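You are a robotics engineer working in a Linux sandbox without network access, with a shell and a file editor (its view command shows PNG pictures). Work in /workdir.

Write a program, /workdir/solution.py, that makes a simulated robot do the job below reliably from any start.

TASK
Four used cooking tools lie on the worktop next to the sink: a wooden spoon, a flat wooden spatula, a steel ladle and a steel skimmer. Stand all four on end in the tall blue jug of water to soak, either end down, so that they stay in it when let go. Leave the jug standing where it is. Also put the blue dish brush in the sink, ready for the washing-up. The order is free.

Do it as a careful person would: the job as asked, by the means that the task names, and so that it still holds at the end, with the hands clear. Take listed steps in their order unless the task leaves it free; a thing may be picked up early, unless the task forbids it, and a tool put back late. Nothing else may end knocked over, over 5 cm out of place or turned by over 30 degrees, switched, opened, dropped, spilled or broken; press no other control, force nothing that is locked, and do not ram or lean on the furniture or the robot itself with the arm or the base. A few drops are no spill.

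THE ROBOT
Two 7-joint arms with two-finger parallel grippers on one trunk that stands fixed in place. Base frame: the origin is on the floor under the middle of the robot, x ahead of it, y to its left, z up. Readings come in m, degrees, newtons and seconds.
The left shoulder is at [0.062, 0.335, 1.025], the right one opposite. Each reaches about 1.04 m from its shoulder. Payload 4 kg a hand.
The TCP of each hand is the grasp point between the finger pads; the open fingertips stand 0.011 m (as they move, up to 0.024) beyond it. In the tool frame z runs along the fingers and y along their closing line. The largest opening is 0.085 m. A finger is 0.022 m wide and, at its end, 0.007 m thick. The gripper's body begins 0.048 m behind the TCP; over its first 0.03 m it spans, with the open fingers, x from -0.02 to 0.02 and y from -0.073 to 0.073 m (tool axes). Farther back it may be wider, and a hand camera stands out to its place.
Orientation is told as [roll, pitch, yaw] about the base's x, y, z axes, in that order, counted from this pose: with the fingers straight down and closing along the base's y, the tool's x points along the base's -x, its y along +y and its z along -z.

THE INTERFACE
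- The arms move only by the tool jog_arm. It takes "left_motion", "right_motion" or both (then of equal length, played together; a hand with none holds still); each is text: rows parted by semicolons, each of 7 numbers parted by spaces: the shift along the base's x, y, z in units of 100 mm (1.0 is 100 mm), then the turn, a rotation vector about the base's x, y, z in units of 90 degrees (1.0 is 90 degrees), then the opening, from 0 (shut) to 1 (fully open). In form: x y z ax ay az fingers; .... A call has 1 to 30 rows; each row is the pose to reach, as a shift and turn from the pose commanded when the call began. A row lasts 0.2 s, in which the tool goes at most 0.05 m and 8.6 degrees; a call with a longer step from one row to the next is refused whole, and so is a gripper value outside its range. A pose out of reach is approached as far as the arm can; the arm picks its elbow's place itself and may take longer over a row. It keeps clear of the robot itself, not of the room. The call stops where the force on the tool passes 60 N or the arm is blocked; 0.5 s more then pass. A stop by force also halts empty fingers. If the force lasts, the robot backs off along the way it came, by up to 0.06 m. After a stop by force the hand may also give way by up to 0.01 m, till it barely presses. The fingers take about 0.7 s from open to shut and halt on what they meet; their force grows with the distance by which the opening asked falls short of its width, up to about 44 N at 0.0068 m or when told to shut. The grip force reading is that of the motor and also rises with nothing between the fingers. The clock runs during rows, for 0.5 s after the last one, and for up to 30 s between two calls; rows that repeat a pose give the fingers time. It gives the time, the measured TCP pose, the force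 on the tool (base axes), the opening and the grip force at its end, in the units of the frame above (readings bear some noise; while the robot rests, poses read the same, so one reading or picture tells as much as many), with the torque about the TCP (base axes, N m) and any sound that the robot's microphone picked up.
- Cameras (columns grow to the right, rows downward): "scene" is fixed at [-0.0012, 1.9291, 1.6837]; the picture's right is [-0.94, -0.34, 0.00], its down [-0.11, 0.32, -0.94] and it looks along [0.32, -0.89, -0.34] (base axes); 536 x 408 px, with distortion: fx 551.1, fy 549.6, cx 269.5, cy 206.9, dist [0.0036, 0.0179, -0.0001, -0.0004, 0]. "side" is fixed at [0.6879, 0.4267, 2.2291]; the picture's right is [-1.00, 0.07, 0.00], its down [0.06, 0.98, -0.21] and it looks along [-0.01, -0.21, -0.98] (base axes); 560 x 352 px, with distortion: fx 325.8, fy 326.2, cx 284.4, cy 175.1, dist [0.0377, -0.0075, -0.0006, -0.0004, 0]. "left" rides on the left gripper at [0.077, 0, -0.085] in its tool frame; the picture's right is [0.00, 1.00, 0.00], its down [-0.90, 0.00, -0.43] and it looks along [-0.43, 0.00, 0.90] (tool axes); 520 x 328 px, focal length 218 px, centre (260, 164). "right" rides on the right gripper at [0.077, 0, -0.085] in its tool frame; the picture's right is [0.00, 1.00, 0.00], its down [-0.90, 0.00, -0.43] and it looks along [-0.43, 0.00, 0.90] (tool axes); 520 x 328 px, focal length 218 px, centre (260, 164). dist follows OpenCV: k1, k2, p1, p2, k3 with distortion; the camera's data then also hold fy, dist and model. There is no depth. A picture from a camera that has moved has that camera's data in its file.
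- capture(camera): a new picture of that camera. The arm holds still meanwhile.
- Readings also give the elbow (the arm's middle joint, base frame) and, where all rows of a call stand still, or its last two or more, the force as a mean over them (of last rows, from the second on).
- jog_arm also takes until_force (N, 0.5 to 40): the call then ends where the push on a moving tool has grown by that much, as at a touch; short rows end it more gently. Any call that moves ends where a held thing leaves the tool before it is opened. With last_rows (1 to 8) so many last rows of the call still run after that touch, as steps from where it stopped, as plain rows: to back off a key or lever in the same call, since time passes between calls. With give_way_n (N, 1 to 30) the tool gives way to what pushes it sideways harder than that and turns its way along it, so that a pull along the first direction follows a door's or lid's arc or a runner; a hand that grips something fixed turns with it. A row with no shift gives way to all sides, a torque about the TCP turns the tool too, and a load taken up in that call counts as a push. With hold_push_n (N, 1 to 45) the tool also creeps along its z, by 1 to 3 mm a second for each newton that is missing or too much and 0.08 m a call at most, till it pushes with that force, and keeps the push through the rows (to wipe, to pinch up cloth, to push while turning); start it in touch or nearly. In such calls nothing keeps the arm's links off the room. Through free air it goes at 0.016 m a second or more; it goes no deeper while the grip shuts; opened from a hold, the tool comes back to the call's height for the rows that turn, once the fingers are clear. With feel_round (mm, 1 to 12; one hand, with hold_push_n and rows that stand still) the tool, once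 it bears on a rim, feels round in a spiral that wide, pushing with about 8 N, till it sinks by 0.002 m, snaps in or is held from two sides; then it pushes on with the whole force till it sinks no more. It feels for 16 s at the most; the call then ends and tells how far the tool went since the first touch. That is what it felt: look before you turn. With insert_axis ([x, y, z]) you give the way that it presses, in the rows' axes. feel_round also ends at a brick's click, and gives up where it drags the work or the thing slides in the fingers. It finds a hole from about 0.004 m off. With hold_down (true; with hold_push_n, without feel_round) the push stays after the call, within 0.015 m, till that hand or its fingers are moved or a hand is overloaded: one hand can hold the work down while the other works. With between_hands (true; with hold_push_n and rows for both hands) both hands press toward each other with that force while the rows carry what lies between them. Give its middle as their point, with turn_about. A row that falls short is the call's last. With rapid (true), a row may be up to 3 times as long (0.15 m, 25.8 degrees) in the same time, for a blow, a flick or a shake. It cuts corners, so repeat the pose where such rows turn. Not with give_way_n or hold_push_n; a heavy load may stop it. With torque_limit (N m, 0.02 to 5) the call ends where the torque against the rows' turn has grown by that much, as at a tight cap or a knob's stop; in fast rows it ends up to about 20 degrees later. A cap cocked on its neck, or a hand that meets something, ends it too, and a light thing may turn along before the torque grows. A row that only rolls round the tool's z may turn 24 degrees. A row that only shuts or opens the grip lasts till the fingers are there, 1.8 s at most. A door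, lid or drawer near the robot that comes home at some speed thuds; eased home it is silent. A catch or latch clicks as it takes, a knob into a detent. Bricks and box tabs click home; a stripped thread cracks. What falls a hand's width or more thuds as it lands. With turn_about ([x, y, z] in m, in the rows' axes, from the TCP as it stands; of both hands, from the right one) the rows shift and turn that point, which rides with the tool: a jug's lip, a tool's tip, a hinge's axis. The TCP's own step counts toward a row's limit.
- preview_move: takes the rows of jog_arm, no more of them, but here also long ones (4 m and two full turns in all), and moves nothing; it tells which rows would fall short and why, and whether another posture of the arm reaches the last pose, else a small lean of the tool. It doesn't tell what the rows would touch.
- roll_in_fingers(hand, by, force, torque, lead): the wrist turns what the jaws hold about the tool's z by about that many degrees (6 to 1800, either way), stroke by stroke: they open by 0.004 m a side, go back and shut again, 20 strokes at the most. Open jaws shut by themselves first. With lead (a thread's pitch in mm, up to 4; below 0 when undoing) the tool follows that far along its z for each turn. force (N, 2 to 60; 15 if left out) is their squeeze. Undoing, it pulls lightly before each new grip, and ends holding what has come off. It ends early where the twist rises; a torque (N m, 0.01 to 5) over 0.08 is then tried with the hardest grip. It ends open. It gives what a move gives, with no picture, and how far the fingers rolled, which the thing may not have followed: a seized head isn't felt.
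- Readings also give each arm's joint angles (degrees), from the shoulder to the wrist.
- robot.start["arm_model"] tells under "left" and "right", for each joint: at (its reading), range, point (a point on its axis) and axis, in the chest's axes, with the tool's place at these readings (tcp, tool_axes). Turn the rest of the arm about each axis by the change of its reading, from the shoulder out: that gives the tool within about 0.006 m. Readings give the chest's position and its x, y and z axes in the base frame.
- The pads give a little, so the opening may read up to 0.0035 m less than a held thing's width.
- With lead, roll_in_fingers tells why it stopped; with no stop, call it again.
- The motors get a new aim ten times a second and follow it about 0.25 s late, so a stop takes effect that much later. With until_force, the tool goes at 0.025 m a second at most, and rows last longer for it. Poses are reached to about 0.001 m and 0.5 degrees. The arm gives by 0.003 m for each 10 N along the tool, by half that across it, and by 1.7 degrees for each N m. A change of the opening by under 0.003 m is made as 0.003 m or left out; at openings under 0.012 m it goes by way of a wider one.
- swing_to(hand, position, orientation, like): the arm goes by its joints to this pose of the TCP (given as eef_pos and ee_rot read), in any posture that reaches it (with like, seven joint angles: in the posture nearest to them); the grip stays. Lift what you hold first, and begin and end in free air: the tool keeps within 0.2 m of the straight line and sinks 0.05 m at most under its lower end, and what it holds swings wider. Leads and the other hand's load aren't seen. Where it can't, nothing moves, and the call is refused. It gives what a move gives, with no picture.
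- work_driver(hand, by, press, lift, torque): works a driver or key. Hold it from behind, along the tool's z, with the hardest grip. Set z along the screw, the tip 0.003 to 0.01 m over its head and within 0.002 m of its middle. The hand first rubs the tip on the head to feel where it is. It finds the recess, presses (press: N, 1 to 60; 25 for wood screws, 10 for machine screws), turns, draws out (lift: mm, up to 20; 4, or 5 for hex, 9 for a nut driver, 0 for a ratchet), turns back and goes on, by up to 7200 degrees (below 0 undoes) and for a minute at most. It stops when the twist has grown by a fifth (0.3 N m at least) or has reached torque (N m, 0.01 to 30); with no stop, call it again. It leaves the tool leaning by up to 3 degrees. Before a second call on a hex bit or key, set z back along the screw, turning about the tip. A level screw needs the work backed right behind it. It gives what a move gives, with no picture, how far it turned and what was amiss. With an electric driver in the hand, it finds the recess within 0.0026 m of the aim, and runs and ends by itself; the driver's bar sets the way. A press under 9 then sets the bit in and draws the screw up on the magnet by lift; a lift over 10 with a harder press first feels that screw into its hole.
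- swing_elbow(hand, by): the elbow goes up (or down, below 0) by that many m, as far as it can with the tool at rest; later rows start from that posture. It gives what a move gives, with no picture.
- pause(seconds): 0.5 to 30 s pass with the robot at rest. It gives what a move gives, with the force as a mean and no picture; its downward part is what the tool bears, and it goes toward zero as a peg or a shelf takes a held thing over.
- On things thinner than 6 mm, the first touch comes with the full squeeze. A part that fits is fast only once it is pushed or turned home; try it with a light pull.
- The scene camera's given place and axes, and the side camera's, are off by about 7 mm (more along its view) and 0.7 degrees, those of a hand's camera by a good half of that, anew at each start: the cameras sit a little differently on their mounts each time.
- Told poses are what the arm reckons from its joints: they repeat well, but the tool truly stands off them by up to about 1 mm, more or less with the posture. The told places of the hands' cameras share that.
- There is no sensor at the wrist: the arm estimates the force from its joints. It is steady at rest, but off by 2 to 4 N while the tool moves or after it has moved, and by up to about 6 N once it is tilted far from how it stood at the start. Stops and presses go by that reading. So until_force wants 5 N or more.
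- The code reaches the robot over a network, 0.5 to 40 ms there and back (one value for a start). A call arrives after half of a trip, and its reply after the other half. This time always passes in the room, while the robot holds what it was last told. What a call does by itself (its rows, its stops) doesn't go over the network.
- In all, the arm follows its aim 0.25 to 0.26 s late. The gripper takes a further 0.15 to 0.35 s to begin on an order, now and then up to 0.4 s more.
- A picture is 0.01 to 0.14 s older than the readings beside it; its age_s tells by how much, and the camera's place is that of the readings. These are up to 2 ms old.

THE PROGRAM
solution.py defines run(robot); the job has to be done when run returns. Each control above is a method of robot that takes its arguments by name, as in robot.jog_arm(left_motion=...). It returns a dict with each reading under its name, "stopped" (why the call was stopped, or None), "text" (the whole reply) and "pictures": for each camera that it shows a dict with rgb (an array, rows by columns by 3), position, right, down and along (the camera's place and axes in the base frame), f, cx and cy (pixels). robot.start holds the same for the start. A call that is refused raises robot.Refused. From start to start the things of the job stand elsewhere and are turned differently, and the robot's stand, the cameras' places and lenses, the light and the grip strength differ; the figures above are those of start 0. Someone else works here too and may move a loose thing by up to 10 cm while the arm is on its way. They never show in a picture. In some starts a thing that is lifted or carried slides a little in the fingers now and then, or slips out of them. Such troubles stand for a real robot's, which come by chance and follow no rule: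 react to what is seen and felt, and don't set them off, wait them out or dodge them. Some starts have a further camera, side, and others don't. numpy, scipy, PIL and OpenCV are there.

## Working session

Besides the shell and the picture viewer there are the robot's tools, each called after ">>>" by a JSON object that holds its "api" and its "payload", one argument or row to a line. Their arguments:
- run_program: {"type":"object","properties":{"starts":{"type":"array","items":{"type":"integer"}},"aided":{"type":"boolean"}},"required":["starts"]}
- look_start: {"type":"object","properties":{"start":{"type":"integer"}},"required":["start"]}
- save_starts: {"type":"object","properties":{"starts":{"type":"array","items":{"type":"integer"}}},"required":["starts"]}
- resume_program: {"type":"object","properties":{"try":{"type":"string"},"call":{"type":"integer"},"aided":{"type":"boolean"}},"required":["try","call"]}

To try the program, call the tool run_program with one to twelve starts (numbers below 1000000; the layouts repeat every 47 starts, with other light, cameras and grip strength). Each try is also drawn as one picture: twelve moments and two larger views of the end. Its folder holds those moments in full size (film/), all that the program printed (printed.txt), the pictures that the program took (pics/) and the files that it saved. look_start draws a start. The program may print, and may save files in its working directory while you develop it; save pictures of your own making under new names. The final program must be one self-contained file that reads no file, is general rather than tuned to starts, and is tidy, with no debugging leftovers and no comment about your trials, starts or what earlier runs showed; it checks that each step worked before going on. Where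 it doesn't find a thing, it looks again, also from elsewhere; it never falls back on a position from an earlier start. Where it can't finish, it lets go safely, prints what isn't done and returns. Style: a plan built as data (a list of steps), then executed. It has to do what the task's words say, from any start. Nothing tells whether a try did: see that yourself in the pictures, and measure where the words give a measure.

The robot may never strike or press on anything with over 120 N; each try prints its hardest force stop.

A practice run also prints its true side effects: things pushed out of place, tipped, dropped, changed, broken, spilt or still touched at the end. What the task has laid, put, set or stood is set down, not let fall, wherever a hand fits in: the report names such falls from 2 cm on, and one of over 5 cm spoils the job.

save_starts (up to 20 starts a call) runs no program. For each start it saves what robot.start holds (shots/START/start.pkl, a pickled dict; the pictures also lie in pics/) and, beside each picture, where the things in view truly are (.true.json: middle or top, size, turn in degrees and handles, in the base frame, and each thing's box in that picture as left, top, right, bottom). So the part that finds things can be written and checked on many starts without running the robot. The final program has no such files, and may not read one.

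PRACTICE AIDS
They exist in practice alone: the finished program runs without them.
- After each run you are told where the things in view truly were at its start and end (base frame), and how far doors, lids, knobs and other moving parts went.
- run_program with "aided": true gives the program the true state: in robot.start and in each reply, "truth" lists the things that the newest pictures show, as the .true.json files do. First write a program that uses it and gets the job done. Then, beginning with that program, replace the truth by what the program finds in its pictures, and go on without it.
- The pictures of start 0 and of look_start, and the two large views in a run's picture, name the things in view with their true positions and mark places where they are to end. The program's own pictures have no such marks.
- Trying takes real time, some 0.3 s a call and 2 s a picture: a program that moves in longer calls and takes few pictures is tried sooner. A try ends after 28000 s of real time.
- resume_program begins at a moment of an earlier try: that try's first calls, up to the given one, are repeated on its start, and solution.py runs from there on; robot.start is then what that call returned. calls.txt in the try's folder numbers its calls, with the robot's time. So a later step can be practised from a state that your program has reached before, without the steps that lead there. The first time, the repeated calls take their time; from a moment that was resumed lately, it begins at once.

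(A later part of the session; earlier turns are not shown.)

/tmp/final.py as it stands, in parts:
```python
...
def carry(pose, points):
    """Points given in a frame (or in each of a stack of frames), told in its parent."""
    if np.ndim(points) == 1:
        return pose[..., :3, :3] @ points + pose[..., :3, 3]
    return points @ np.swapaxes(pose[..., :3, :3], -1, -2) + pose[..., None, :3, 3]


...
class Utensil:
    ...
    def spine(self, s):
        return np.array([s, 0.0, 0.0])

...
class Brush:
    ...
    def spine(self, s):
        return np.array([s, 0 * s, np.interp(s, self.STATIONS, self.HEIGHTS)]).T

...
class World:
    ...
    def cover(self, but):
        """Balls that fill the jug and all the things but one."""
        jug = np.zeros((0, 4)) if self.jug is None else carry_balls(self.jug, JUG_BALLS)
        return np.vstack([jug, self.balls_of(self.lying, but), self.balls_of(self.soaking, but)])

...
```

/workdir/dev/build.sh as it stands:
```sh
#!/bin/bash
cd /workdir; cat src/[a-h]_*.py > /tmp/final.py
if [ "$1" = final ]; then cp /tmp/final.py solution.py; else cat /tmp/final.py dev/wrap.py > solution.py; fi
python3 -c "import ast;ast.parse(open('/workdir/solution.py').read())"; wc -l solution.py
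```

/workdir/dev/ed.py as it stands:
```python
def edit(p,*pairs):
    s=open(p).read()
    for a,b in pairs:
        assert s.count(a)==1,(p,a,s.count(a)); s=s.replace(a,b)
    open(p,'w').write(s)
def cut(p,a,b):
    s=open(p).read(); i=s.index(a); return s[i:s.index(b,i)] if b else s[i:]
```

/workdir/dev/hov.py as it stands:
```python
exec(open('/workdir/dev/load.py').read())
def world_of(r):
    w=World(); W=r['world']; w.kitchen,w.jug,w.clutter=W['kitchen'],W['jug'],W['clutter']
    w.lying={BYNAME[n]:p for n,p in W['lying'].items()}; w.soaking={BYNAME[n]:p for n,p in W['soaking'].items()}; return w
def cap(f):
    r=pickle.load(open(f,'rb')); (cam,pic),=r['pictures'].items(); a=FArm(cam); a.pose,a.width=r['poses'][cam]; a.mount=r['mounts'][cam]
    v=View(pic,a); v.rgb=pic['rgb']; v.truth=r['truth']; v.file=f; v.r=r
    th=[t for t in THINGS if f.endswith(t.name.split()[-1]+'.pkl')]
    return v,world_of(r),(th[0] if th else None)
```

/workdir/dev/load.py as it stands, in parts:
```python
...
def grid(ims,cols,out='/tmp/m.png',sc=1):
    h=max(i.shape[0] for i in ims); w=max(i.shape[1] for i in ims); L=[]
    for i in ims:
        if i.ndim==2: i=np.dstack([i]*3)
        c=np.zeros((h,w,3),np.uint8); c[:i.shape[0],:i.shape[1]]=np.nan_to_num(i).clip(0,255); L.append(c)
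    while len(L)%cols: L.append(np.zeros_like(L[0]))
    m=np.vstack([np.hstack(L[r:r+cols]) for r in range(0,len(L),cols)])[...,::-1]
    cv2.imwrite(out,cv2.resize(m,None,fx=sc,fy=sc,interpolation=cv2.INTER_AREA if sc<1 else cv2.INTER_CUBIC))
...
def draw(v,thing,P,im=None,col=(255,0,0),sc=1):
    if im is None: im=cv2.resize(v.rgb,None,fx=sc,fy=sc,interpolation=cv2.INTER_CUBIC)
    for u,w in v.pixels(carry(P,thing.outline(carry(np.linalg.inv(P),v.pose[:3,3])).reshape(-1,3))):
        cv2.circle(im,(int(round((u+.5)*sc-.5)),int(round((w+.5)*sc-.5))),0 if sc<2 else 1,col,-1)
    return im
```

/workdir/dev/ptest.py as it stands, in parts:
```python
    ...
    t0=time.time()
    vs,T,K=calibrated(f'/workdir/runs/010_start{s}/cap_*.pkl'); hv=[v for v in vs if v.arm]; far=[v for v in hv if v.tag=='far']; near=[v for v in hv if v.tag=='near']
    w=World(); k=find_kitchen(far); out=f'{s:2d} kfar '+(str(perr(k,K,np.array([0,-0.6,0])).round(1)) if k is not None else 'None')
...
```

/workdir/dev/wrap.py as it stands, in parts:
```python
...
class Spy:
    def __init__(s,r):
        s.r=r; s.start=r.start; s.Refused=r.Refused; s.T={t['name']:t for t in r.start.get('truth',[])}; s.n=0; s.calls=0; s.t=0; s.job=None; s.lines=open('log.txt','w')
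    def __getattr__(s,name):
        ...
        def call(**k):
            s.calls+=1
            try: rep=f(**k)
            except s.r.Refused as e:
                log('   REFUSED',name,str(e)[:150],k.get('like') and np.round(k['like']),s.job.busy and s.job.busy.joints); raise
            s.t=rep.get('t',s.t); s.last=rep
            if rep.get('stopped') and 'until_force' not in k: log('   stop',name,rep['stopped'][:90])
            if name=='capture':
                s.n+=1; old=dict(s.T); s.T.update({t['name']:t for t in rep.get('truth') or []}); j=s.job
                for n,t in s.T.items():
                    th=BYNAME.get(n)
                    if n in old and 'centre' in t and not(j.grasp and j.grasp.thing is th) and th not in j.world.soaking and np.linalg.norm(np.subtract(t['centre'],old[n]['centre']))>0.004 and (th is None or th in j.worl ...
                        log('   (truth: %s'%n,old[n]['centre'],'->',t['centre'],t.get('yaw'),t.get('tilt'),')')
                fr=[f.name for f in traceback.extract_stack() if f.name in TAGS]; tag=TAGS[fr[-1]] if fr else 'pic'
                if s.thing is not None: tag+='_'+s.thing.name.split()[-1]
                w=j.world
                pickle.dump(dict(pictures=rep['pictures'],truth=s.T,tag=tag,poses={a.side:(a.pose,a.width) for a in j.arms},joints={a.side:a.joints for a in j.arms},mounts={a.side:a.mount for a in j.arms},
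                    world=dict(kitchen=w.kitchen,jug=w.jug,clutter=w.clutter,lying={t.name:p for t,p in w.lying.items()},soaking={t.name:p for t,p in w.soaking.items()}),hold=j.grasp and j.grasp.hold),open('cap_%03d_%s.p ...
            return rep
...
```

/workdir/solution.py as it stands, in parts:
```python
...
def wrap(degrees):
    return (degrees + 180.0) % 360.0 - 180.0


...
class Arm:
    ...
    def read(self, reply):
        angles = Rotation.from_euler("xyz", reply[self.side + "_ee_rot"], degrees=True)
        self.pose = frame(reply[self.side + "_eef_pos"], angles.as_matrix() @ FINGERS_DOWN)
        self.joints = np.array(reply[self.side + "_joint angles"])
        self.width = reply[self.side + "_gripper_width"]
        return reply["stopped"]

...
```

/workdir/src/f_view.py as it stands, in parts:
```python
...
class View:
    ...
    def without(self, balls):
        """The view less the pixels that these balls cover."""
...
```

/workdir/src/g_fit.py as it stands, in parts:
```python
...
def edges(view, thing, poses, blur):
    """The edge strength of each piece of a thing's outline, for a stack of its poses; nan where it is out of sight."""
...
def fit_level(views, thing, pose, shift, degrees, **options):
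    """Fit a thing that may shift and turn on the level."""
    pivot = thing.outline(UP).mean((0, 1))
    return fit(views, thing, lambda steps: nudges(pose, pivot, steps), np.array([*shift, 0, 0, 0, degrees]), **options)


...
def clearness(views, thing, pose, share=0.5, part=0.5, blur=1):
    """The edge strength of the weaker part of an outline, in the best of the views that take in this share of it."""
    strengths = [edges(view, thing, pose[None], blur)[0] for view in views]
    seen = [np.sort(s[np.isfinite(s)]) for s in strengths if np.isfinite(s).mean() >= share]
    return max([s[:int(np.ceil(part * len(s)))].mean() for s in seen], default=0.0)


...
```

>>> {"api": "run_program", "payload": {
  "starts": [0,5,9,3,6,7,8,10,11,12,13,14],
  "aided": true
}}

```text
start 0: the program ran to its end; ended at 556 s after 236 calls; force stops 0; side effects: none; picture: runs/013_start0/film.png
truly, at the start (base frame, m): wooden spoon middle [0.667, 0.228, 0.904], turned 0.0 degrees; enamel jug middle [1.03, -0.081, 0.995], turned 43.0 degrees; wooden spatula middle [0.557, 0.173, 0.904], turned 0.0 degrees; ladle middle [0.675, -0.149, 0.913], turned 158.0 degrees; skimmer middle [0.577, -0.108, 0.902], turned 0.0 degrees; dish brush middle [0.838, 0.209, 0.92], turned -104.0 degrees; sink bowl inside top [0.767, 0.64, 0.73], turned -90.0 degrees
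truly, at the end (base frame, m): wooden spoon middle [1.01, -0.083, 1.053], turned -91.0 degrees; enamel jug middle [1.03, -0.081, 0.995], turned 43.0 degrees; wooden spatula middle [1.034, -0.109, 1.055], turned -146.0 degrees; ladle middle [1.022, -0.122, 1.052], turned -165.0 degrees; skimmer middle [1.0, -0.122, 1.062], turned -155.0 degrees; dish brush middle [0.764, 0.688, 0.75], turned -138.0 degrees; sink bowl inside top [0.767, 0.64, 0.73], turned -90.0 degrees
truly, parts that move: tap spout turns from 0 (shut) to 60 (open) degrees: 0 at the start, 0 to 0 on the way, 0 at the end; tap lever turns from 0 (shut) to 40 (open) degrees: -0 at the start, -0 to -0 on the way, -0 at the end; sink unit cupboard door turns from 0 (shut) to 94 (open) degrees: 0 at the start, 0 to 0 on the way, 0 at the end
calls 236 pics 53 t 555.5 troubles: ['advance there is no way to take the wooden spatula', 'advance the wooden spatula is not where it was', 'advance the wooden spatula slipped out of the fingers', 'advance the wooden spatula is not where it was']

start 5: the program ran to its end; ended at 642 s after 293 calls; force stops 0; side effects: none; picture: runs/013_start5/film.png
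truly, at the start (base frame, m): wooden spoon middle [0.452, 0.491, 0.904], turned 45.0 degrees; enamel jug middle [0.798, 0.659, 0.995], turned 132.0 degrees; wooden spatula middle [0.413, 0.375, 0.904], turned 45.0 degrees; ladle middle [0.724, 0.231, 0.913], turned -157.0 degrees; skimmer middle [0.626, 0.19, 0.902], turned 45.0 degrees; dish brush middle [0.532, 0.581, 0.92], turned -38.0 degrees; sink bowl inside top [0.231, 0.853, 0.73], turned -45.0 degrees
truly, at the end (base frame, m): wooden spoon middle [0.812, 0.64, 1.057], turned 116.0 degrees; enamel jug middle [0.798, 0.659, 0.995], turned 132.0 degrees; wooden spatula middle [0.839, 0.629, 1.054], turned -102.0 degrees; ladle middle [0.82, 0.616, 1.051], turned -164.0 degrees; skimmer middle [0.827, 0.623, 1.065], turned -151.0 degrees; dish brush middle [0.312, 0.756, 0.75], turned 60.0 degrees; sink bowl inside top [0.231, 0.853, 0.73], turned -45.0 degrees
truly, parts that move: tap spout turns from 0 (shut) to 60 (open) degrees: 0 at the start, 0 to 0 on the way, 0 at the end; tap lever turns from 0 (shut) to 40 (open) degrees: -0 at the start, -0 to -0 on the way, -0 at the end; sink unit cupboard door turns from 0 (shut) to 94 (open) degrees: 0 at the start, 0 to 0 on the way, 0 at the end
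calls 293 pics 69 t 642.0 troubles: ['advance the wooden spatula slipped out of the fingers', 'advance the wooden spatula is not where it was', 'advance the wooden spatula is not where it was', 'advance the skimmer slipped out of the fingers', 'advance the skimmer slipped out of the fingers', 'advance the skimmer slipped out of the fingers', 'advance the wooden spoon slipped out of the fingers']

start 9: the program ran to its end; ended at 442 s after 178 calls; force stops 0; side effects: none; picture: runs/013_start9/film.png
truly, at the start (base frame, m): wooden spoon middle [0.527, -0.488, 0.904], turned -45.0 degrees; enamel jug middle [0.515, -0.882, 0.995], turned 79.0 degrees; wooden spatula middle [0.41, -0.449, 0.904], turned -45.0 degrees; ladle middle [0.266, -0.759, 0.913], turned 113.0 degrees; skimmer middle [0.225, -0.661, 0.902], turned -45.0 degrees; dish brush middle [0.636, -0.617, 0.92], turned -122.0 degrees; sink bowl inside top [0.889, -0.267, 0.73], turned -135.0 degrees
truly, at the end (base frame, m): wooden spoon middle [0.518, -0.925, 1.053], turned -132.0 degrees; enamel jug middle [0.515, -0.882, 0.995], turned 79.0 degrees; wooden spatula middle [0.523, -0.93, 1.054], turned -157.0 degrees; ladle middle [0.536, -0.901, 1.052], turned -88.0 degrees; skimmer middle [0.518, -0.881, 1.062], turned 130.0 degrees; dish brush middle [0.797, -0.355, 0.75], turned 120.0 degrees; sink bowl inside top [0.889, -0.267, 0.73], turned -135.0 degrees
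truly, parts that move: tap lever turns from 0 (shut) to 40 (open) degrees: -0 at the start, -0 to -0 on the way, -0 at the end; tap spout turns from 0 (shut) to 60 (open) degrees: 0 at the start, 0 to 0 on the way, 0 at the end; right sink unit sink cupboard door turns from 0 (shut) to 94 (open) degrees: 0 at the start, 0 to 0 on the way, 0 at the end; sink unit cupboard door turns from 0 (shut) to 94 (open) degrees: 0 at the start, 0 to 0 on the way, 0 at the end
calls 178 pics 38 t 442.3 troubles: ['advance the dish brush slipped out of the fingers']

start 3: the program ran to its end; ended at 470 s after 207 calls; force stops 0; side effects: none; picture: runs/013_start3/film.png
truly, at the start (base frame, m): wooden spoon middle [0.667, -0.022, 0.904], turned 0.0 degrees; enamel jug middle [0.905, -0.354, 0.995], turned 161.0 degrees; wooden spatula middle [0.557, -0.077, 0.904], turned 0.0 degrees; ladle middle [0.675, -0.399, 0.913], turned 158.0 degrees; skimmer middle [0.577, -0.358, 0.902], turned 0.0 degrees; dish brush middle [0.857, -0.106, 0.92], turned -173.0 degrees; sink bowl inside top [0.767, 0.39, 0.73], turned -90.0 degrees
truly, at the end (base frame, m): wooden spoon middle [0.93, -0.349, 1.051], turned -40.0 degrees; enamel jug middle [0.905, -0.354, 0.995], turned 161.0 degrees; wooden spatula middle [0.954, -0.364, 1.053], turned -99.0 degrees; ladle middle [0.943, -0.339, 1.052], turned -47.0 degrees; skimmer middle [0.929, -0.336, 1.062], turned -37.0 degrees; dish brush middle [0.765, 0.392, 0.75], turned -120.0 degrees; sink bowl inside top [0.767, 0.39, 0.73], turned -90.0 degrees
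truly, parts that move: tap spout turns from 0 (shut) to 60 (open) degrees: 0 at the start, 0 to 0 on the way, 0 at the end; tap lever turns from 0 (shut) to 40 (open) degrees: -0 at the start, -0 to -0 on the way, -0 at the end; sink unit cupboard door turns from 0 (shut) to 94 (open) degrees: 0 at the start, 0 to 0 on the way, 0 at the end
calls 207 pics 37 t 470.5 troubles: ['advance the left arm finds no clear way', 'advance the left arm finds no clear way', 'advance the left arm finds no clear way']

start 6: the program ran to its end; ended at 417 s after 173 calls; force stops 0; side effects: none; picture: runs/013_start6/film.png
truly, at the start (base frame, m): wooden spoon middle [0.667, 0.028, 0.904], turned 0.0 degrees; enamel jug middle [0.904, -0.367, 0.995], turned 8.0 degrees; wooden spatula middle [0.557, -0.027, 0.904], turned 0.0 degrees; ladle middle [0.675, -0.349, 0.913], turned 158.0 degrees; skimmer middle [0.577, -0.308, 0.902], turned 0.0 degrees; dish brush middle [0.913, -0.075, 0.92], turned 14.0 degrees; sink bowl inside top [0.767, 0.44, 0.73], turned -90.0 degrees
truly, at the end (base frame, m): wooden spoon middle [0.873, -0.35, 1.049], turned -27.0 degrees; enamel jug middle [0.904, -0.367, 0.995], turned 8.0 degrees; wooden spatula middle [0.905, -0.373, 1.053], turned -104.0 degrees; ladle middle [0.896, -0.352, 1.053], turned -77.0 degrees; skimmer middle [0.888, -0.343, 1.063], turned -81.0 degrees; dish brush middle [0.762, 0.446, 0.75], turned 70.0 degrees; sink bowl inside top [0.767, 0.44, 0.73], turned -90.0 degrees
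truly, parts that move: tap lever turns from 0 (shut) to 40 (open) degrees: -0 at the start, -0 to -0 on the way, -0 at the end; tap spout turns from 0 (shut) to 60 (open) degrees: 0 at the start, 0 to 0 on the way, 0 at the end; sink unit cupboard door turns from 0 (shut) to 94 (open) degrees: 0 at the start, 0 to 0 on the way, 0 at the end
calls 173 pics 37 t 416.8 troubles: ['advance the wooden spatula slipped out of the fingers']

start 7: the program ran to its end; ended at 424 s after 184 calls; force stops 0; side effects: none; picture: runs/013_start7/film.png
truly, at the start (base frame, m): wooden spoon middle [0.488, 0.527, 0.904], turned 45.0 degrees; enamel jug middle [0.852, 0.518, 0.995], turned -70.0 degrees; wooden spatula middle [0.449, 0.41, 0.904], turned 45.0 degrees; ladle middle [0.759, 0.266, 0.913], turned -157.0 degrees; skimmer middle [0.661, 0.225, 0.902], turned 45.0 degrees; dish brush middle [0.74, 0.643, 0.92], turned 54.0 degrees; sink bowl inside top [0.267, 0.889, 0.73], turned -45.0 degrees
truly, at the end (base frame, m): wooden spoon middle [0.847, 0.545, 1.053], turned -56.0 degrees; enamel jug middle [0.852, 0.518, 0.995], turned -70.0 degrees; wooden spatula middle [0.869, 0.546, 1.055], turned -70.0 degrees; ladle middle [0.85, 0.564, 1.051], turned -17.0 degrees; skimmer middle [0.865, 0.527, 1.062], turned -69.0 degrees; dish brush middle [0.218, 0.847, 0.75], turned 120.0 degrees; sink bowl inside top [0.267, 0.889, 0.73], turned -45.0 degrees
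truly, parts that move: tap spout turns from 0 (shut) to 60 (open) degrees: 0 at the start, 0 to 0 on the way, 0 at the end; tap lever turns from 0 (shut) to 40 (open) degrees: -0 at the start, -0 to -0 on the way, -0 at the end; sink unit cupboard door turns from 0 (shut) to 94 (open) degrees: 0 at the start, 0 to 0 on the way, 0 at the end
calls 184 pics 37 t 423.7 troubles: ['advance the left arm finds no clear way']

start 8: the program ran to its end; ended at 701 s after 335 calls; force stops 0; side effects: none; picture: runs/013_start8/film.png
truly, at the start (base frame, m): wooden spoon middle [0.667, 0.078, 0.904], turned 0.0 degrees; enamel jug middle [0.95, -0.34, 0.995], turned 5.0 degrees; wooden spatula middle [0.557, 0.023, 0.904], turned 0.0 degrees; ladle middle [0.675, -0.299, 0.913], turned 158.0 degrees; skimmer middle [0.577, -0.258, 0.902], turned 0.0 degrees; dish brush middle [0.829, 0.086, 0.92], turned -49.0 degrees; sink bowl inside top [0.767, 0.49, 0.73], turned -90.0 degrees
truly, at the end (base frame, m): wooden spoon middle [0.915, -0.322, 1.049], turned -34.0 degrees; enamel jug middle [0.95, -0.34, 0.995], turned 5.0 degrees; wooden spatula middle [0.952, -0.345, 1.053], turned -100.0 degrees; ladle middle [0.941, -0.319, 1.052], turned -48.0 degrees; skimmer middle [0.924, -0.316, 1.062], turned -30.0 degrees; dish brush middle [0.762, 0.413, 0.75], turned 30.0 degrees; sink bowl inside top [0.767, 0.49, 0.73], turned -90.0 degrees
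truly, parts that move: tap lever turns from 0 (shut) to 40 (open) degrees: -0 at the start, -0 to -0 on the way, -0 at the end; tap spout turns from 0 (shut) to 60 (open) degrees: 0 at the start, 0 to 0 on the way, 0 at the end
calls 335 pics 65 t 701.5 troubles: ['advance the left arm finds no clear way', 'advance the dish brush slipped out of the fingers', 'advance the dish brush is not where it was', 'advance the left arm finds no clear way', 'advance the left arm finds no clear way', 'advance the left arm finds no clear way', 'advance the left arm finds no clear way', 'advance the left arm finds no clear way', 'advance the dish brush slipped out of the fingers', 'advance the skimmer slipped out of the fingers']

start 10: the program ran to its end; ended at 354 s after 146 calls; force stops 0; side effects: none; picture: runs/013_start10/film.png
truly, at the start (base frame, m): wooden spoon middle [0.667, 0.028, 0.904], turned 0.0 degrees; enamel jug middle [0.97, -0.212, 0.995], turned -54.0 degrees; wooden spatula middle [0.557, -0.027, 0.904], turned 0.0 degrees; ladle middle [0.675, -0.349, 0.913], turned 158.0 degrees; skimmer middle [0.577, -0.308, 0.902], turned 0.0 degrees; dish brush middle [0.799, -0.03, 0.92], turned -110.0 degrees; sink bowl inside top [0.767, 0.44, 0.73], turned -90.0 degrees
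truly, at the end (base frame, m): wooden spoon middle [0.966, -0.195, 1.053], turned -52.0 degrees; enamel jug middle [0.971, -0.212, 0.995], turned -54.0 degrees; wooden spatula middle [0.982, -0.184, 1.056], turned -86.0 degrees; ladle middle [0.975, -0.209, 1.051], turned -137.0 degrees; skimmer middle [0.963, -0.166, 1.062], turned -72.0 degrees; dish brush middle [0.762, 0.401, 0.75], turned -53.0 degrees; sink bowl inside top [0.767, 0.44, 0.73], turned -90.0 degrees
truly, parts that move: tap lever turns from 0 (shut) to 40 (open) degrees: -0 at the start, -0 to -0 on the way, -0 at the end; tap spout turns from 0 (shut) to 60 (open) degrees: 0 at the start, 0 to 0 on the way, 0 at the end; sink unit cupboard door turns from 0 (shut) to 94 (open) degrees: 0 at the start, 0 to 0 on the way, 0 at the end
calls 146 pics 31 t 353.6 troubles: []

start 11: the program ran to its end; ended at 2647 s after 1064 calls; force stops 0; side effects: none; picture: runs/013_start11/film.png
truly, at the start (base frame, m): wooden spoon middle [0.562, -0.381, 0.904], turned -45.0 degrees; enamel jug middle [0.657, -0.777, 0.995], turned 129.0 degrees; wooden spatula middle [0.445, -0.342, 0.904], turned -45.0 degrees; ladle middle [0.302, -0.653, 0.913], turned 113.0 degrees; skimmer middle [0.261, -0.555, 0.902], turned -45.0 degrees; dish brush middle [0.632, -0.582, 0.92], turned -118.0 degrees; sink bowl inside top [0.924, -0.16, 0.73], turned -135.0 degrees
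truly, at the end (base frame, m): wooden spoon middle [0.691, -0.807, 1.049], turned -77.0 degrees; enamel jug middle [0.657, -0.777, 0.995], turned 129.0 degrees; wooden spatula middle [0.694, -0.779, 1.056], turned -45.0 degrees; ladle middle [0.673, -0.773, 1.051], turned -179.0 degrees; skimmer middle [0.252, -0.546, 0.902], turned -44.0 degrees; dish brush middle [0.612, -0.561, 0.92], turned -117.0 degrees; sink bowl inside top [0.924, -0.16, 0.73], turned -135.0 degrees
truly, parts that move: tap lever turns from 0 (shut) to 40 (open) degrees: -0 at the start, -0 to -0 on the way, -0 at the end; tap spout turns from 0 (shut) to 60 (open) degrees: 0 at the start, 0 to 0 on the way, 0 at the end; right sink unit sink cupboard door turns from 0 (shut) to 94 (open) degrees: 0 at the start, 0 to 0 on the way, 0 at the end
Not done: put the dish brush in the sink (the dish brush finds no rest).
Not done: stand the skimmer in the jug (the skimmer does not go into the jug).
calls 1064 pics 132 t 2646.8 troubles: ['advance the dish brush finds no rest', 'advance the dish brush finds no rest', 'advance the dish brush finds no rest', 'advance the dish brush finds no rest', 'advance the dish brush finds no rest', 'advance the dish brush finds no rest', 'advance the dish brush finds no rest', 'advance the dish brush finds no rest', 'advance the dish brush finds no rest', 'advance the dish brush finds no rest', 'advance the dish brush finds no rest', 'advance the dish brush finds no rest', 'advance the skimmer does not go into the jug', 'advance the skimmer does not go into the jug', 'advance the skimmer does not go into the jug', 'advance the skimmer does not go into the jug', 'advance the skimmer does not go into the jug', 'advance the skimmer does not go into the jug', 'advance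 the skimmer does not go into the jug', 'advance the skimmer does not go into the jug', 'advance the skimmer does not go into the jug', 'advance the skimmer does not go into the jug', 'advance the skimmer does not go into the jug', 'advance the skimmer does not go into the jug']

start 12: the program ran to its end; ended at 450 s after 193 calls; force stops 0; side effects: none; picture: runs/013_start12/film.png
truly, at the start (base frame, m): wooden spoon middle [0.667, 0.078, 0.904], turned 0.0 degrees; enamel jug middle [0.92, -0.149, 0.995], turned 133.0 degrees; wooden spatula middle [0.557, 0.023, 0.904], turned 0.0 degrees; ladle middle [0.675, -0.299, 0.913], turned 158.0 degrees; skimmer middle [0.577, -0.258, 0.902], turned 0.0 degrees; dish brush middle [0.829, 0.1, 0.92], turned 124.0 degrees; sink bowl inside top [0.767, 0.49, 0.73], turned -90.0 degrees
truly, at the end (base frame, m): wooden spoon middle [0.933, -0.155, 1.054], turned 120.0 degrees; enamel jug middle [0.92, -0.15, 0.995], turned 134.0 degrees; wooden spatula middle [0.962, -0.154, 1.056], turned -67.0 degrees; ladle middle [0.945, -0.146, 1.052], turned -54.0 degrees; skimmer middle [0.949, -0.19, 1.062], turned -104.0 degrees; dish brush middle [0.764, 0.407, 0.75], turned -150.0 degrees; sink bowl inside top [0.767, 0.49, 0.73], turned -90.0 degrees
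truly, parts that move: tap lever turns from 0 (shut) to 40 (open) degrees: -0 at the start, -0 to -0 on the way, -0 at the end; tap spout turns from 0 (shut) to 60 (open) degrees: 0 at the start, 0 to 0 on the way, 0 at the end; right sink unit sink cupboard door turns from 0 (shut) to 94 (open) degrees: 0 at the start, 0 to 0 on the way, 0 at the end; sink unit cupboard door turns from 0 (shut) to 94 (open) degrees: 0 at the start, 0 to 0 on the way, 0 at the end
calls 193 pics 43 t 450.3 troubles: ['advance the wooden spatula slipped out of the fingers', 'advance the wooden spoon slipped out of the fingers']

start 13: the program ran to its end; ended at 379 s after 155 calls; force stops 0; side effects: none; picture: runs/013_start13/film.png
truly, at the start (base frame, m): wooden spoon middle [0.667, 0.028, 0.904], turned 0.0 degrees; enamel jug middle [0.86, -0.445, 0.995], turned -70.0 degrees; wooden spatula middle [0.557, -0.027, 0.904], turned 0.0 degrees; ladle middle [0.675, -0.349, 0.913], turned 158.0 degrees; skimmer middle [0.577, -0.308, 0.902], turned 0.0 degrees; dish brush middle [0.786, 0.013, 0.92], turned -78.0 degrees; sink bowl inside top [0.767, 0.44, 0.73], turned -90.0 degrees
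truly, at the end (base frame, m): wooden spoon middle [0.866, -0.414, 1.051], turned -100.0 degrees; enamel jug middle [0.86, -0.445, 0.995], turned -70.0 degrees; wooden spatula middle [0.88, -0.427, 1.056], turned -96.0 degrees; ladle middle [0.867, -0.439, 1.053], turned -102.0 degrees; skimmer middle [0.823, -0.421, 1.063], turned 150.0 degrees; dish brush middle [0.766, 0.36, 0.75], turned 30.0 degrees; sink bowl inside top [0.767, 0.44, 0.73], turned -90.0 degrees
truly, parts that move: tap lever turns from 0 (shut) to 40 (open) degrees: -0 at the start, -0 to -0 on the way, -0 at the end; tap spout turns from 0 (shut) to 60 (open) degrees: 0 at the start, 0 to 0 on the way, 0 at the end; sink unit cupboard door turns from 0 (shut) to 94 (open) degrees: 0 at the start, 0 to 0 on the way, 0 at the end
calls 155 pics 31 t 378.7 troubles: []

start 14: the program ran to its end; ended at 438 s after 180 calls; force stops 0; side effects: none; picture: runs/013_start14/film.png
truly, at the start (base frame, m): wooden spoon middle [0.717, 0.078, 0.904], turned 0.0 degrees; enamel jug middle [0.992, -0.143, 0.995], turned -29.0 degrees; wooden spatula middle [0.607, 0.023, 0.904], turned 0.0 degrees; ladle middle [0.725, -0.299, 0.913], turned 158.0 degrees; skimmer middle [0.627, -0.258, 0.902], turned 0.0 degrees; dish brush middle [0.892, 0.092, 0.92], turned 107.0 degrees; sink bowl inside top [0.817, 0.49, 0.73], turned -90.0 degrees
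truly, at the end (base frame, m): wooden spoon middle [0.973, -0.127, 1.057], turned -63.0 degrees; enamel jug middle [0.992, -0.143, 0.995], turned -28.0 degrees; wooden spatula middle [0.995, -0.125, 1.053], turned -81.0 degrees; ladle middle [0.977, -0.104, 1.053], turned -30.0 degrees; skimmer middle [0.967, -0.105, 1.062], turned -34.0 degrees; dish brush middle [0.777, 0.493, 0.75], turned -121.0 degrees; sink bowl inside top [0.817, 0.49, 0.73], turned -90.0 degrees
truly, parts that move: tap lever turns from 0 (shut) to 40 (open) degrees: -0 at the start, -0 to -0 on the way, -0 at the end; tap spout turns from 0 (shut) to 60 (open) degrees: 0 at the start, 0 to 0 on the way, 0 at the end
calls 180 pics 38 t 438.2 troubles: []
```

```bash
cd /workdir && sed -n 9,30p runs/013_start11/log.txt | cut -c1-150; grep -n -m1 -A22 "move skimmer" runs/013_start11/log.txt | cut -c1-150; for s in 3 7 8; do echo == $s; grep -B3 "no clear way" runs/013_start$s/log.txt | cut -c1-170 | head -12; done
```

```text
  20    40 p8     lying skimmer search [ 1. -1.  0.] yaw1 tilt90 c0.36 3.4s
  20    40 p8     move brush right [0.14 1.   0.   0.   0.  ]  0.4s
  22    61 p9     lying brush search [1. 2. 0.] yaw0 tilt0 c0.48 1.2s
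  22    61 p9     move brush right [0.14 1.   0.   0.   0.  ]  0.4s
  25    67 p10    still True [1. 2. 0.] yaw0 tilt0
  29    74 p10    taken w 0.0178 45.0
  29    74 p10    route 2 [-25.  47.   2.  47.  -2.  86. -92.] [ 11.  56.  -0.  25.   6.  86. 154.] True 0.0s
  37   109 p10  TROUBLE in advance the dish brush finds no rest
  37   109 p10    route 3 [ 11.  56.  -3.  26.   9.  86. 153.] [-21.  48.  12.  47. -10.  87. -88.] True 0.0s
  43   129 p10    felt [ 1.  0. 20.] [-1.1, 0.0, 1.0]
  46   133 p10    move brush right [0.14 1.   0.   0.   0.  ]  0.3s
  49   137 p11    lying brush search [1. 2. 0.] yaw-0 tilt0 c0.47 0.7s
  49   137 p11    move brush right [0.14 1.   0.   0.   0.  ]  0.3s
  52   142 p12    still True [1. 2. 0.] yaw-0 tilt0
  56   149 p12    taken w 0.0178 45.5
  61   173 p12  TROUBLE in advance the dish brush finds no rest
  64   182 p12    felt [ 0.  0. 20.] [-2.0, -0.3, 0.6]
  67   186 p12    move brush right [0.14 1.   0.   0.   0.  ]  0.3s
  70   190 p13    lying brush search [1. 3. 0.] yaw1 tilt0 c0.50 0.7s
  70   190 p13    move brush right [0.14 1.   0.   0.   0.  ]  0.3s
  73   195 p14    still True [1. 3. 0.] yaw1 tilt0
  77   202 p14    taken w 0.0178 45.1
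131: 376  1037 p42    move skimmer right [0.22 1.   0.   0.   0.  ]  0.5s
132- 379  1044 p43    lying skimmer search [ 2. -2.  0.] yaw-0 tilt90 c0.35 1.1s
133- 379  1044 p43    move skimmer right [0.22 1.   0.   0.   0.  ]  0.5s
134- 382  1050 p44    still True [ 2. -2.  0.] yaw-0 tilt90
135- 384  1055 p44    felt [-0. -0.  6.] [-1.3, 0.5, 1.4]
136- 386  1058 p44    taken w 0.0119 45.5
137- 389  1064 p45    hold [1. 0. 0.] yaw56 tilt179 -> [1. 0. 0.] yaw56 tilt179
138- 389  1064 p45    jug [ -1.9   2.1 -13. ] c0.53
139- 389  1064 p45    insertion az43 lean21 risk2.1 0.5s
140- 393  1070 p46    hold [ 1. -0.  0.] yaw-14 tilt173 -> [ 0. -0.  0.] yaw-14 tilt173
141- 395  1080 p46    felt [-9.  3. 72.] [0.9, 2.3, -4.0]
142- 397  1087 p46    inserted False [-143.  -43.  -72.  110. -151.   29.  108.]
143- 397  1087 p46    insertion az43 lean21 risk2.1 1.3s
144- 401  1089 p47    hold [ 0. -0.  0.] yaw-15 tilt173 -> [ 1. -0.  0.] yaw-15 tilt173
145- 403  1098 p47    felt [-9.  3. 72.] [-0.3, 3.1, -3.8]
146- 405  1106 p47    inserted False [-143.  -44.  -71.  110. -149.   29.  105.]
147- 405  1106 p47    insertion az-57 lean7 risk0.1 1.8s
148- 409  1109 p48    hold [ 1. -1.  0.] yaw-43 tilt173 -> [ 1. -1.  0.] yaw-43 tilt173
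149- 411  1118 p48    felt [-9.  8. 72.] [0.4, 3.0, -4.2]
150- 413  1126 p48    inserted False [-144.  -51.  -85.   86. -142.  -29.   89.]
151- 413  1126 p48    insertion az-97 lean7 risk0.2 1.5s
152- 417  1128 p49    hold [ 1. -1. -4.] yaw-46 tilt169 -> [ 1. -1. -4.] yaw-46 tilt169
153- 419  1137 p49    felt [-7.  9. 72.] [1.1, 2.7, -5.3]
== 3
  26    72 p10    still True [ 2. -3.  0.] yaw1 tilt0
  30    79 p10    taken w 0.017 45.8
  30    79 p10    route None [ 38.  62.   0.  28.  26.  58. -55.] [-31.  48. -13.  58. -33.  68.  76.] True 0.2s
  30    79 p10  TROUBLE in advance the left arm finds no clear way
--
  42    99 p12    still True [ 2. -4.  0.] yaw-1 tilt4
  46   106 p12    taken w 0.017 45.5
  46   106 p12    route None [ 39.  63.   2.  27.  24.  58. -54.] [-31.  48. -13.  58. -32.  68.  76.] True 0.1s
  46   106 p12  TROUBLE in advance the left arm finds no clear way
--
  58   128 p14    still True [13. -1.  0.] yaw0 tilt0
  62   136 p14    taken w 0.017 45.9
== 7
  34    88 p14    still True [0. 1. 0.] yaw1 tilt0
  38    95 p14    taken w 0.0179 49.9
  38    95 p14    route None [-20.  58.   3.  29.   8.  77. -33.] [-52.  28.  19.  86.   8.  55. -56.] True 0.5s
  38    95 p14  TROUBLE in advance the left arm finds no clear way
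== 8
  24    68 p10    still True [-0.  1.  0.] yaw0 tilt0
  28    76 p10    taken w 0.018 50.5
  28    76 p10    route None [ 11.  59.  -1.  30. -18.  67.  42.] [-21.  45.   0.  59.  -4.  46.   8.] True 0.6s
  28    76 p10  TROUBLE in advance the left arm finds no clear way
--
  67   151 p20    still True [-6.  3.  0.] yaw0 tilt0
  71   158 p20    taken w 0.0176 50.5
  71   158 p20    route None [ 16.  58.  -1.  31. -18.  67.  41.] [-21.  45.   0.  58.  -4.  48.   8.] True 0.4s
  71   158 p20  TROUBLE in advance the left arm finds no clear way
--
  83   177 p22    still True [-2.  2.  0.] yaw0 tilt0
  87   184 p22    taken w 0.018 51.1
```

```bash
cd /workdir && for s in 0 5 9 6 8 12; do echo == $s; grep -E "taken w|left the tool|slipped|truth:|still False" runs/013_start$s/log.txt | cut -c1-130 | grep -B1 -A2 -E "left the tool|still False" | grep -v "^--" | grep -v slipped; done; grep -h "truth:" runs/013_*/log.txt | grep -E "jug|pan|sponge" | cut -c1-130
```

```text
== 0
  89   235 p19     (truth: wooden spatula [0.557, 0.173, 0.904] -> [0.669, -0.174, 0.902] -20.0 90 )
 103   266 p25    still False [-0. -3.  0.] yaw0 tilt90
 122   306 p31    taken w 0.0118 44.0
 124   308 p31     stop jog_arm stopped in row 8 (right hand): the held thing left the tool; the commanded pose is now the
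 139   338 p37    still False [-0. -2.  0.] yaw0 tilt90
 148   355 p38    taken w 0.0118 43.2
 175   415 p43    taken w 0.0118 44.0
== 5
  58   149 p17    taken w 0.0121 46.8
  60   152 p17     stop jog_arm stopped in row 11 (left hand): the held thing left the tool; the commanded pose is now the
  75   183 p23    still False [ 1. -0.  7.] yaw0 tilt87
  84   202 p24    taken w 0.0115 47.0
  93   216 p25     (truth: wooden spatula [0.465, 0.474, 0.909] -> [0.593, 0.459, 0.902] 12.0 90 )
  96   220 p26    still False [0. 0. 0.] yaw-0 tilt90
 105   236 p27    taken w 0.0121 47.0
 133   299 p32    taken w 0.0121 46.8
 160   363 p37    taken w 0.0121 46.3
 162   365 p37     stop jog_arm stopped in row 6 (left hand): the held thing left the tool; the commanded pose is now the 
 181   404 p43    taken w 0.0121 46.9
 183   405 p43     stop jog_arm stopped in row 4 (left hand): the held thing left the tool; the commanded pose is now the 
 202   443 p49    taken w 0.0121 46.6
 204   446 p49     stop jog_arm stopped in row 12 (left hand): the held thing left the tool; the commanded pose is now the
 223   485 p55    taken w 0.0121 47.1
 251   553 p60    taken w 0.0121 47.1
 253   556 p60     stop jog_arm stopped in row 12 (left hand): the held thing left the tool; the commanded pose is now the
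 272   590 p66    taken w 0.0121 47.0
== 9
  27    72 p10    taken w 0.018 0.2
  28    73 p10     stop swing_to stopped (right hand): the held thing left the tool; the commanded pose is now the measured
  49   119 p16    taken w 0.018 51.8
== 6
  51   138 p13    taken w 0.012 47.5
  53   140 p13     stop jog_arm stopped in row 4 (right hand): the held thing left the tool; the commanded pose is now the
  72   177 p19    taken w 0.012 48.3
== 8
  28    76 p10    taken w 0.018 50.5
  44   105 p12     stop jog_arm stopped in row 6 (left hand): the held thing left the tool; the commanded pose is now the 
  61   143 p18     (truth: dish brush [0.809, 0.104, 0.92] -> [0.79, 0.03, 0.92] -53.0 0 )
  61   143 p18    still False [ 45. -59.   0.] yaw-3 tilt0
  71   158 p20    taken w 0.0176 50.5
  87   184 p22    taken w 0.018 51.1
 143   272 p29     (truth: dish brush [0.788, 0.033, 0.92] -> [0.785, 0.039, 0.92] -52.0 0 )
 150   283 p30     stop jog_arm stopped in row 6 (left hand): the held thing left the tool; the commanded pose is now the 
 171   327 p36    taken w 0.0187 50.9
 221   440 p44    taken w 0.0121 50.7
 250   508 p49     stop jog_arm stopped in row 6 (right hand): the held thing left the tool; the commanded pose is now the
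 270   549 p55    taken w 0.0121 50.6
== 12
  52   131 p13    taken w 0.0119 59.7
  54   134 p13     stop jog_arm stopped in row 9 (right hand): the held thing left the tool; the commanded pose is now the
  73   171 p19    taken w 0.0122 60.0
 172   407 p36    taken w 0.0119 59.3
 180   421 p38     stop jog_arm stopped in row 12 (right hand): the held thing left the tool; the commanded pose is now th
 192   452 p46     (truth: small copper pan [1.088, -0.08, 1.318] -> [1.101, -0.08, 1.318] -82.0 0 )
```

```bash
cd /workdir && ls runs/013_start11 | grep -v cap_; sed -n '29,38p;393,398p' runs/013_start11/calls.txt | cut -c1-260; sed -n '57,61p' runs/013_start5/calls.txt | cut -c1-300
```

```text
calls.txt
film
film.png
log.txt
pics
printed.txt
solution.py
29 73.7 s jog_arm
30 75.0 s swing_to
31 79.7 s swing_to
32 84.4 s swing_to
33 89.1 s swing_to
34 95.6 s jog_arm
35 99.1 s jog_arm
36 104.0 s jog_arm
37 108.7 s jog_arm
38 110.1 s swing_to
393 1070.5 s capture
394 1073.6 s jog_arm
395 1079.5 s jog_arm
396 1086.0 s jog_arm
397 1087.0 s jog_arm
398 1088.3 s preview_move
57 147.6 s jog_arm
58 149.3 s jog_arm
59 149.3 s preview_move
60 151.8 s jog_arm
61 153.5 s jog_arm
```

```bash
cd /workdir && cat > /tmp/e.py <<'EOF'
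exec(open('dev/ed.py').read())
edit('dev/wrap.py',("s.lines=open('log.txt','w')","s.lines=open('log.txt','w'); s.raw=open('raw.txt','w')"),
("            s.t=rep.get('t',s.t); s.last=rep\n","""            s.t=rep.get('t',s.t); s.last=rep
            sd=k.get('hand') or k.get('camera') or ('left' if 'left_motion' in k else 'right')
            if name in('jog_arm','swing_to'): print(s.calls,name[:5],sd[0],'n%d'%(k.get(sd+'_motion','').count(';')+1),k.get('until_force',''),rep[sd+'_eef_pos'],'F',rep[sd+'_wrist_force'],'w',rep[sd+'_gripper_width'],rep[sd+'_grasp_force'],np.round(rep[sd+'_joint angles']).astype(int),'|',rep['text'].split('\\n')[0][:330],file=s.raw,flush=True)
"""))
EOF
python3 /tmp/e.py && dev/build.sh && echo "ATTEMPTS = 2" >> solution.py
```

```text
1788 solution.py
```

>>> {"api": "run_program", "payload": {
  "starts": [11,5],
  "aided": true
}}

```text
start 11: the program ran to its end; ended at 476 s after 193 calls; force stops 0; side effects: none; picture: runs/014_start11/film.png
truly, at the start (base frame, m): wooden spoon middle [0.562, -0.381, 0.904], turned -45.0 degrees; enamel jug middle [0.657, -0.777, 0.995], turned 129.0 degrees; wooden spatula middle [0.445, -0.342, 0.904], turned -45.0 degrees; ladle middle [0.302, -0.653, 0.913], turned 113.0 degrees; skimmer middle [0.261, -0.555, 0.902], turned -45.0 degrees; dish brush middle [0.632, -0.582, 0.92], turned -118.0 degrees; sink bowl inside top [0.924, -0.16, 0.73], turned -135.0 degrees
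truly, at the end (base frame, m): wooden spoon middle [0.674, -0.793, 1.054], turned -79.0 degrees; enamel jug middle [0.656, -0.777, 0.995], turned 129.0 degrees; wooden spatula middle [0.695, -0.781, 1.054], turned -71.0 degrees; ladle middle [0.696, -0.8, 1.058], turned -81.0 degrees; skimmer middle [0.678, -0.77, 1.063], turned -127.0 degrees; dish brush middle [0.628, -0.579, 0.92], turned -118.0 degrees; sink bowl inside top [0.924, -0.16, 0.73], turned -135.0 degrees
truly, parts that move: tap lever turns from 0 (shut) to 40 (open) degrees: -0 at the start, -0 to -0 on the way, -0 at the end; tap spout turns from 0 (shut) to 60 (open) degrees: 0 at the start, 0 to 0 on the way, 0 at the end; right sink unit sink cupboard door turns from 0 (shut) to 94 (open) degrees: 0 at the start, 0 to 0 on the way, 0 at the end
Not done: put the dish brush in the sink (the dish brush finds no rest).
calls 193 pics 33 t 476.1 troubles: ['advance the dish brush finds no rest', 'advance the dish brush finds no rest']

start 5: the program ran to its end; ended at 389 s after 170 calls; force stops 0; side effects: none; picture: runs/014_start5/film.png
truly, at the start (base frame, m): wooden spoon middle [0.452, 0.491, 0.904], turned 45.0 degrees; enamel jug middle [0.798, 0.659, 0.995], turned 132.0 degrees; wooden spatula middle [0.413, 0.375, 0.904], turned 45.0 degrees; ladle middle [0.724, 0.231, 0.913], turned -157.0 degrees; skimmer middle [0.626, 0.19, 0.902], turned 45.0 degrees; dish brush middle [0.532, 0.581, 0.92], turned -38.0 degrees; sink bowl inside top [0.231, 0.853, 0.73], turned -45.0 degrees
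truly, at the end (base frame, m): wooden spoon middle [0.804, 0.648, 1.053], turned -43.0 degrees; enamel jug middle [0.798, 0.659, 0.995], turned 132.0 degrees; wooden spatula middle [0.84, 0.645, 1.053], turned -91.0 degrees; ladle middle [0.806, 0.666, 1.052], turned 8.0 degrees; skimmer middle [0.83, 0.502, 0.902], turned -51.0 degrees; dish brush middle [0.316, 0.761, 0.75], turned 60.0 degrees; sink bowl inside top [0.231, 0.853, 0.73], turned -45.0 degrees
truly, parts that move: tap spout turns from 0 (shut) to 60 (open) degrees: 0 at the start, 0 to 0 on the way, 0 at the end; tap lever turns from 0 (shut) to 40 (open) degrees: -0 at the start, -0 to -0 on the way, -0 at the end; sink unit cupboard door turns from 0 (shut) to 94 (open) degrees: 0 at the start, 0 to 0 on the way, 0 at the end
Not done: stand the skimmer in the jug (the skimmer slipped out of the fingers).
calls 170 pics 39 t 389.4 troubles: ['advance the skimmer slipped out of the fingers', 'advance the skimmer slipped out of the fingers']
```

```bash
cd /workdir && awk '$1>=33 && $1<=37' runs/014_start11/raw.txt | cut -c1-420; grep -B2 "left the tool" runs/014_start5/raw.txt | cut -c1-200; grep -E "insert|felt" runs/014_start11/log.txt | tail -12 | cut -c1-150
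```

```text
33 swing r n1  [0.7785, -0.2197, 1.0107] F [-1.2, -0.3, -0.5] w 0.0178 44.5 [ 11  56  -1  24   7  87 154] | t: 81.8
34 jog_a r n30 6.0 [0.8231, -0.2121, 0.8711] F [-1.5, 0.6, -0.4] w 0.0178 44.7 [ 11  67  -2  26   8  74 152] | t: 88.4
35 jog_a r n15 6.0 [0.8374, -0.2095, 0.8028] F [-0.5, -0.2, 0.0] w 0.0178 45.3 [ 11  75  -2  20   8  72 152] | t: 91.9
36 jog_a r n22 6.0 [0.8367, -0.2104, 0.7713] F [-1.5, -0.5, 0.8] w 0.0178 44.4 [ 11  77  -2  22   8  69 152] | t: 96.9
37 jog_a r n21  [0.7792, -0.2189, 1.0114] F [-1.3, 0.4, -0.7] w 0.0178 44.8 [ 11  56  -3  25   9  86 153] | t: 101.6
  97   260 p16    inserted True [-48.  25. -25. 117. -21. -44.  42.]
 113   291 p20    insertion az22 lean12 risk3.3 0.9s
 121   312 p21    felt [0. 0. 7.] [1.3, 2.4, -3.8]
 124   319 p21    inserted True [ -23.   28.   -7.  116.  137.   60. -142.]
 138   348 p24    felt [ 0. -0.  6.] [-1.3, -0.5, 1.0]
 143   356 p25    insertion az43 lean12 risk4.1 0.6s
 151   380 p26    felt [-1. -0.  8.] [1.0, 2.1, -3.9]
 154   387 p26    inserted True [-152.  -80.  -78.  118. -161.   39.   95.]
 171   426 p30    felt [-0. -0.  6.] [-1.1, 0.5, 1.3]
 176   436 p31    insertion az23 lean7 risk0.5 0.8s
 184   457 p32    felt [ 0. -0.  8.] [-0.5, -1.5, -2.2]
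 187   463 p32    inserted True [-64.  43.  13.  80.  84. -83. -57.]
```

```bash
cd /workdir && grep -E "left the tool|slipped|taken|truth" runs/014_start5/log.txt | cut -c1-200; grep -E "taken" runs/014_start5/log.txt | tail -3 | awk '{print $1}' | while read n; do awk -v n=$n '$1>=n-1 && $1<=n+3' runs/014_start5/raw.txt | cut -c1-150; done; awk '$1>=147 && $1<=152' runs/014_start11/raw.txt | cut -c1-150
cat > /tmp/t.py <<'EOF'
exec(open('/workdir/dev/hov.py').read())
ims=[]
for f in ['013_start0/cap_025_hover_spatula','013_start0/cap_037_hover_spatula','013_start5/cap_023_hover_spatula','013_start5/cap_026_hover_spatula']:
    v,w,th=cap('/workdir/runs/'+f+'.pkl'); P=w.lying[th]; vv=v.without(w.cover(th))
    Q,_=fit_level([vv],th,P,(0.012,0.004),1.5,blurs=(3,3,2,2,2)); im=v.rgb.copy(); draw(v,th,Q,im); ims.append(im)
    print(clearness([vv],th,Q,0.15,blur=3),np.round(1000*P[:3,:3].T@carry(Q-P,th.spine(0.21)),1),edges(vv,th,Q[None],3)[0].round(1))
grid(ims,2)
EOF
python3 /tmp/t.py
```

```text
  36    90 p14    taken w 0.018 46.6
  58   141 p17    taken w 0.0121 46.7
  86   204 p22    taken w 0.0121 47.4
 113   267 p27    taken w 0.0121 46.8
 115   269 p27     stop jog_arm stopped in row 6 (left hand): the held thing left the tool; the commanded pose is now the 
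 115   269 p27  TROUBLE in advance the skimmer slipped out of the fingers
 134   307 p33    taken w 0.0121 46.8
 139   316 p34     stop jog_arm stopped in row 6 (left hand): the held thing left the tool; the commanded pose is now the 
 139   316 p34  TROUBLE in advance the skimmer slipped out of the fingers
 151   340 p36    taken w 0.0121 47.1
112 jog_a l n3  [0.5854, 0.2279, 0.9247] F [1.1, -0.4, 2.0] w 0.0121 47.1 [  12   36    2   78   -2   65 -144] | t: 265.6
113 jog_a l n6  [0.5859, 0.2277, 0.9688] F [0.2, -0.2, -0.9] w 0.0121 46.8 [  13   34    3   74   -2   72 -144] | t: 267.3
115 jog_a l n30  [0.5951, 0.2452, 1.0212] F [0.5, -0.3, 1.0] w 0.0 36.5 [  17   41    3   53   10   96 -129] | t: 269.0
116 jog_a l n3  [0.5951, 0.2453, 1.0214] F [0.8, -0.1, 1.2] w 0.04 0.0 [  17   41    3   53   10   96 -129] | t: 270.7
133 jog_a l n3  [0.5916, 0.2537, 0.9247] F [-0.7, -1.6, 4.1] w 0.0121 47.2 [   8   36    1   78    0   66 -127] | t: 305.1
134 jog_a l n6  [0.591, 0.2543, 0.9688] F [0.6, -0.8, -0.4] w 0.0121 46.8 [   9   34    1   73    0   73 -127] | t: 306.8
136 jog_a l n30  [0.6417, 0.323, 1.16] F [-0.6, -1.7, -3.3] w 0.0121 46.5 [  31   19   13  128  134   62 -160] | t: 313.4
150 jog_a l n3  [0.4118, 0.5306, 0.9245] F [1.7, -1.9, 5.0] w 0.0121 46.7 [ -30   21    0  105    0   54 -105] | t: 338.7
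151 jog_a l n6  [0.4118, 0.5308, 0.9686] F [1.1, -0.6, -0.1] w 0.0121 47.1 [ -30   18    0  100    0   62 -105] | t: 340.4
153 jog_a l n24  [0.5419, 0.5395, 1.1485] F [-0.4, -3.1, -0.3] w 0.0121 47.3 [  12   25    1  120  102   81 -146] | t: 345.7
148 jog_a r n12  [0.6307, -0.7707, 1.3338] F [0.7, 2.0, -5.5] w 0.0119 44.7 [-163  -48  -88   92 -155   24  104] | t: 367.3
149 jog_a r n30 6.0 [0.6411, -0.7901, 1.188] F [-0.5, 2.3, -6.0] w 0.0119 44.3 [-167  -65  -89  100 -163   34  100] | t: 373.8
150 jog_a r n9 6.0 [0.6471, -0.792, 1.144] F [-0.3, 1.5, -5.6] w 0.0119 44.3 [-168  -71  -88  101 -163   36   96] | t: 376.1
151 jog_a r n20 6.0 [0.646, -0.7921, 1.1283] F [1.0, 2.1, -3.9] w 0.0119 45.0 [-168  -74  -87  102 -166   37   95] | t: 380.4
152 jog_a r n7  [0.6733, -0.7686, 1.1247] F [-0.4, 1.6, -5.7] w 0.0119 45.1 [-165  -79  -84   99 -164   33   97] | t: 382.3
0.08240498 [-1.2 -1.1  0. ] [0.  0.  0.  0.  0.  0.1 0.2 0.5 0.7 0.7 0.7 0.7 0.5 0.2 0.  0.  0.  0.  0.  0.  0.  nan nan 0.  0.8 0.8 0.8 0.8 0.8 0.8 0.8 0.8 0.8 0.8 0.8 0.8 0.8]
0.2571786 [-1.6 -1.2  0. ] [nan nan nan nan nan nan nan nan 0.7 0.7 0.7 0.7 0.6 0.4 0.1 0.  0.  0.  0.  0.  nan nan nan nan 0.8 0.8 0.8 0.8 nan nan nan nan nan 0.8 0.8 0.8 0.8]
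0.5456729 [-20.7  -0.    0. ] [0.3 0.7 0.7 0.7 0.8 0.8 nan nan nan 0.8 nan nan nan 0.8 0.8 0.8 0.7 0.7 0.7 0.3 0.2 nan nan nan nan nan nan nan nan nan nan nan nan nan nan nan nan]
0.21358193 [-0.4  0.1  0. ] [0.  0.  0.  0.1 0.2 0.5 0.6 0.7 0.7 0.7 0.7 0.8 0.7 0.7 0.5 0.3 0.1 0.  0.  0.  0.  0.1 0.  0.  0.8 0.8 0.8 0.8 0.8 0.8 0.8 0.8 0.8 0.8 0.8 0.8 0.8]
```

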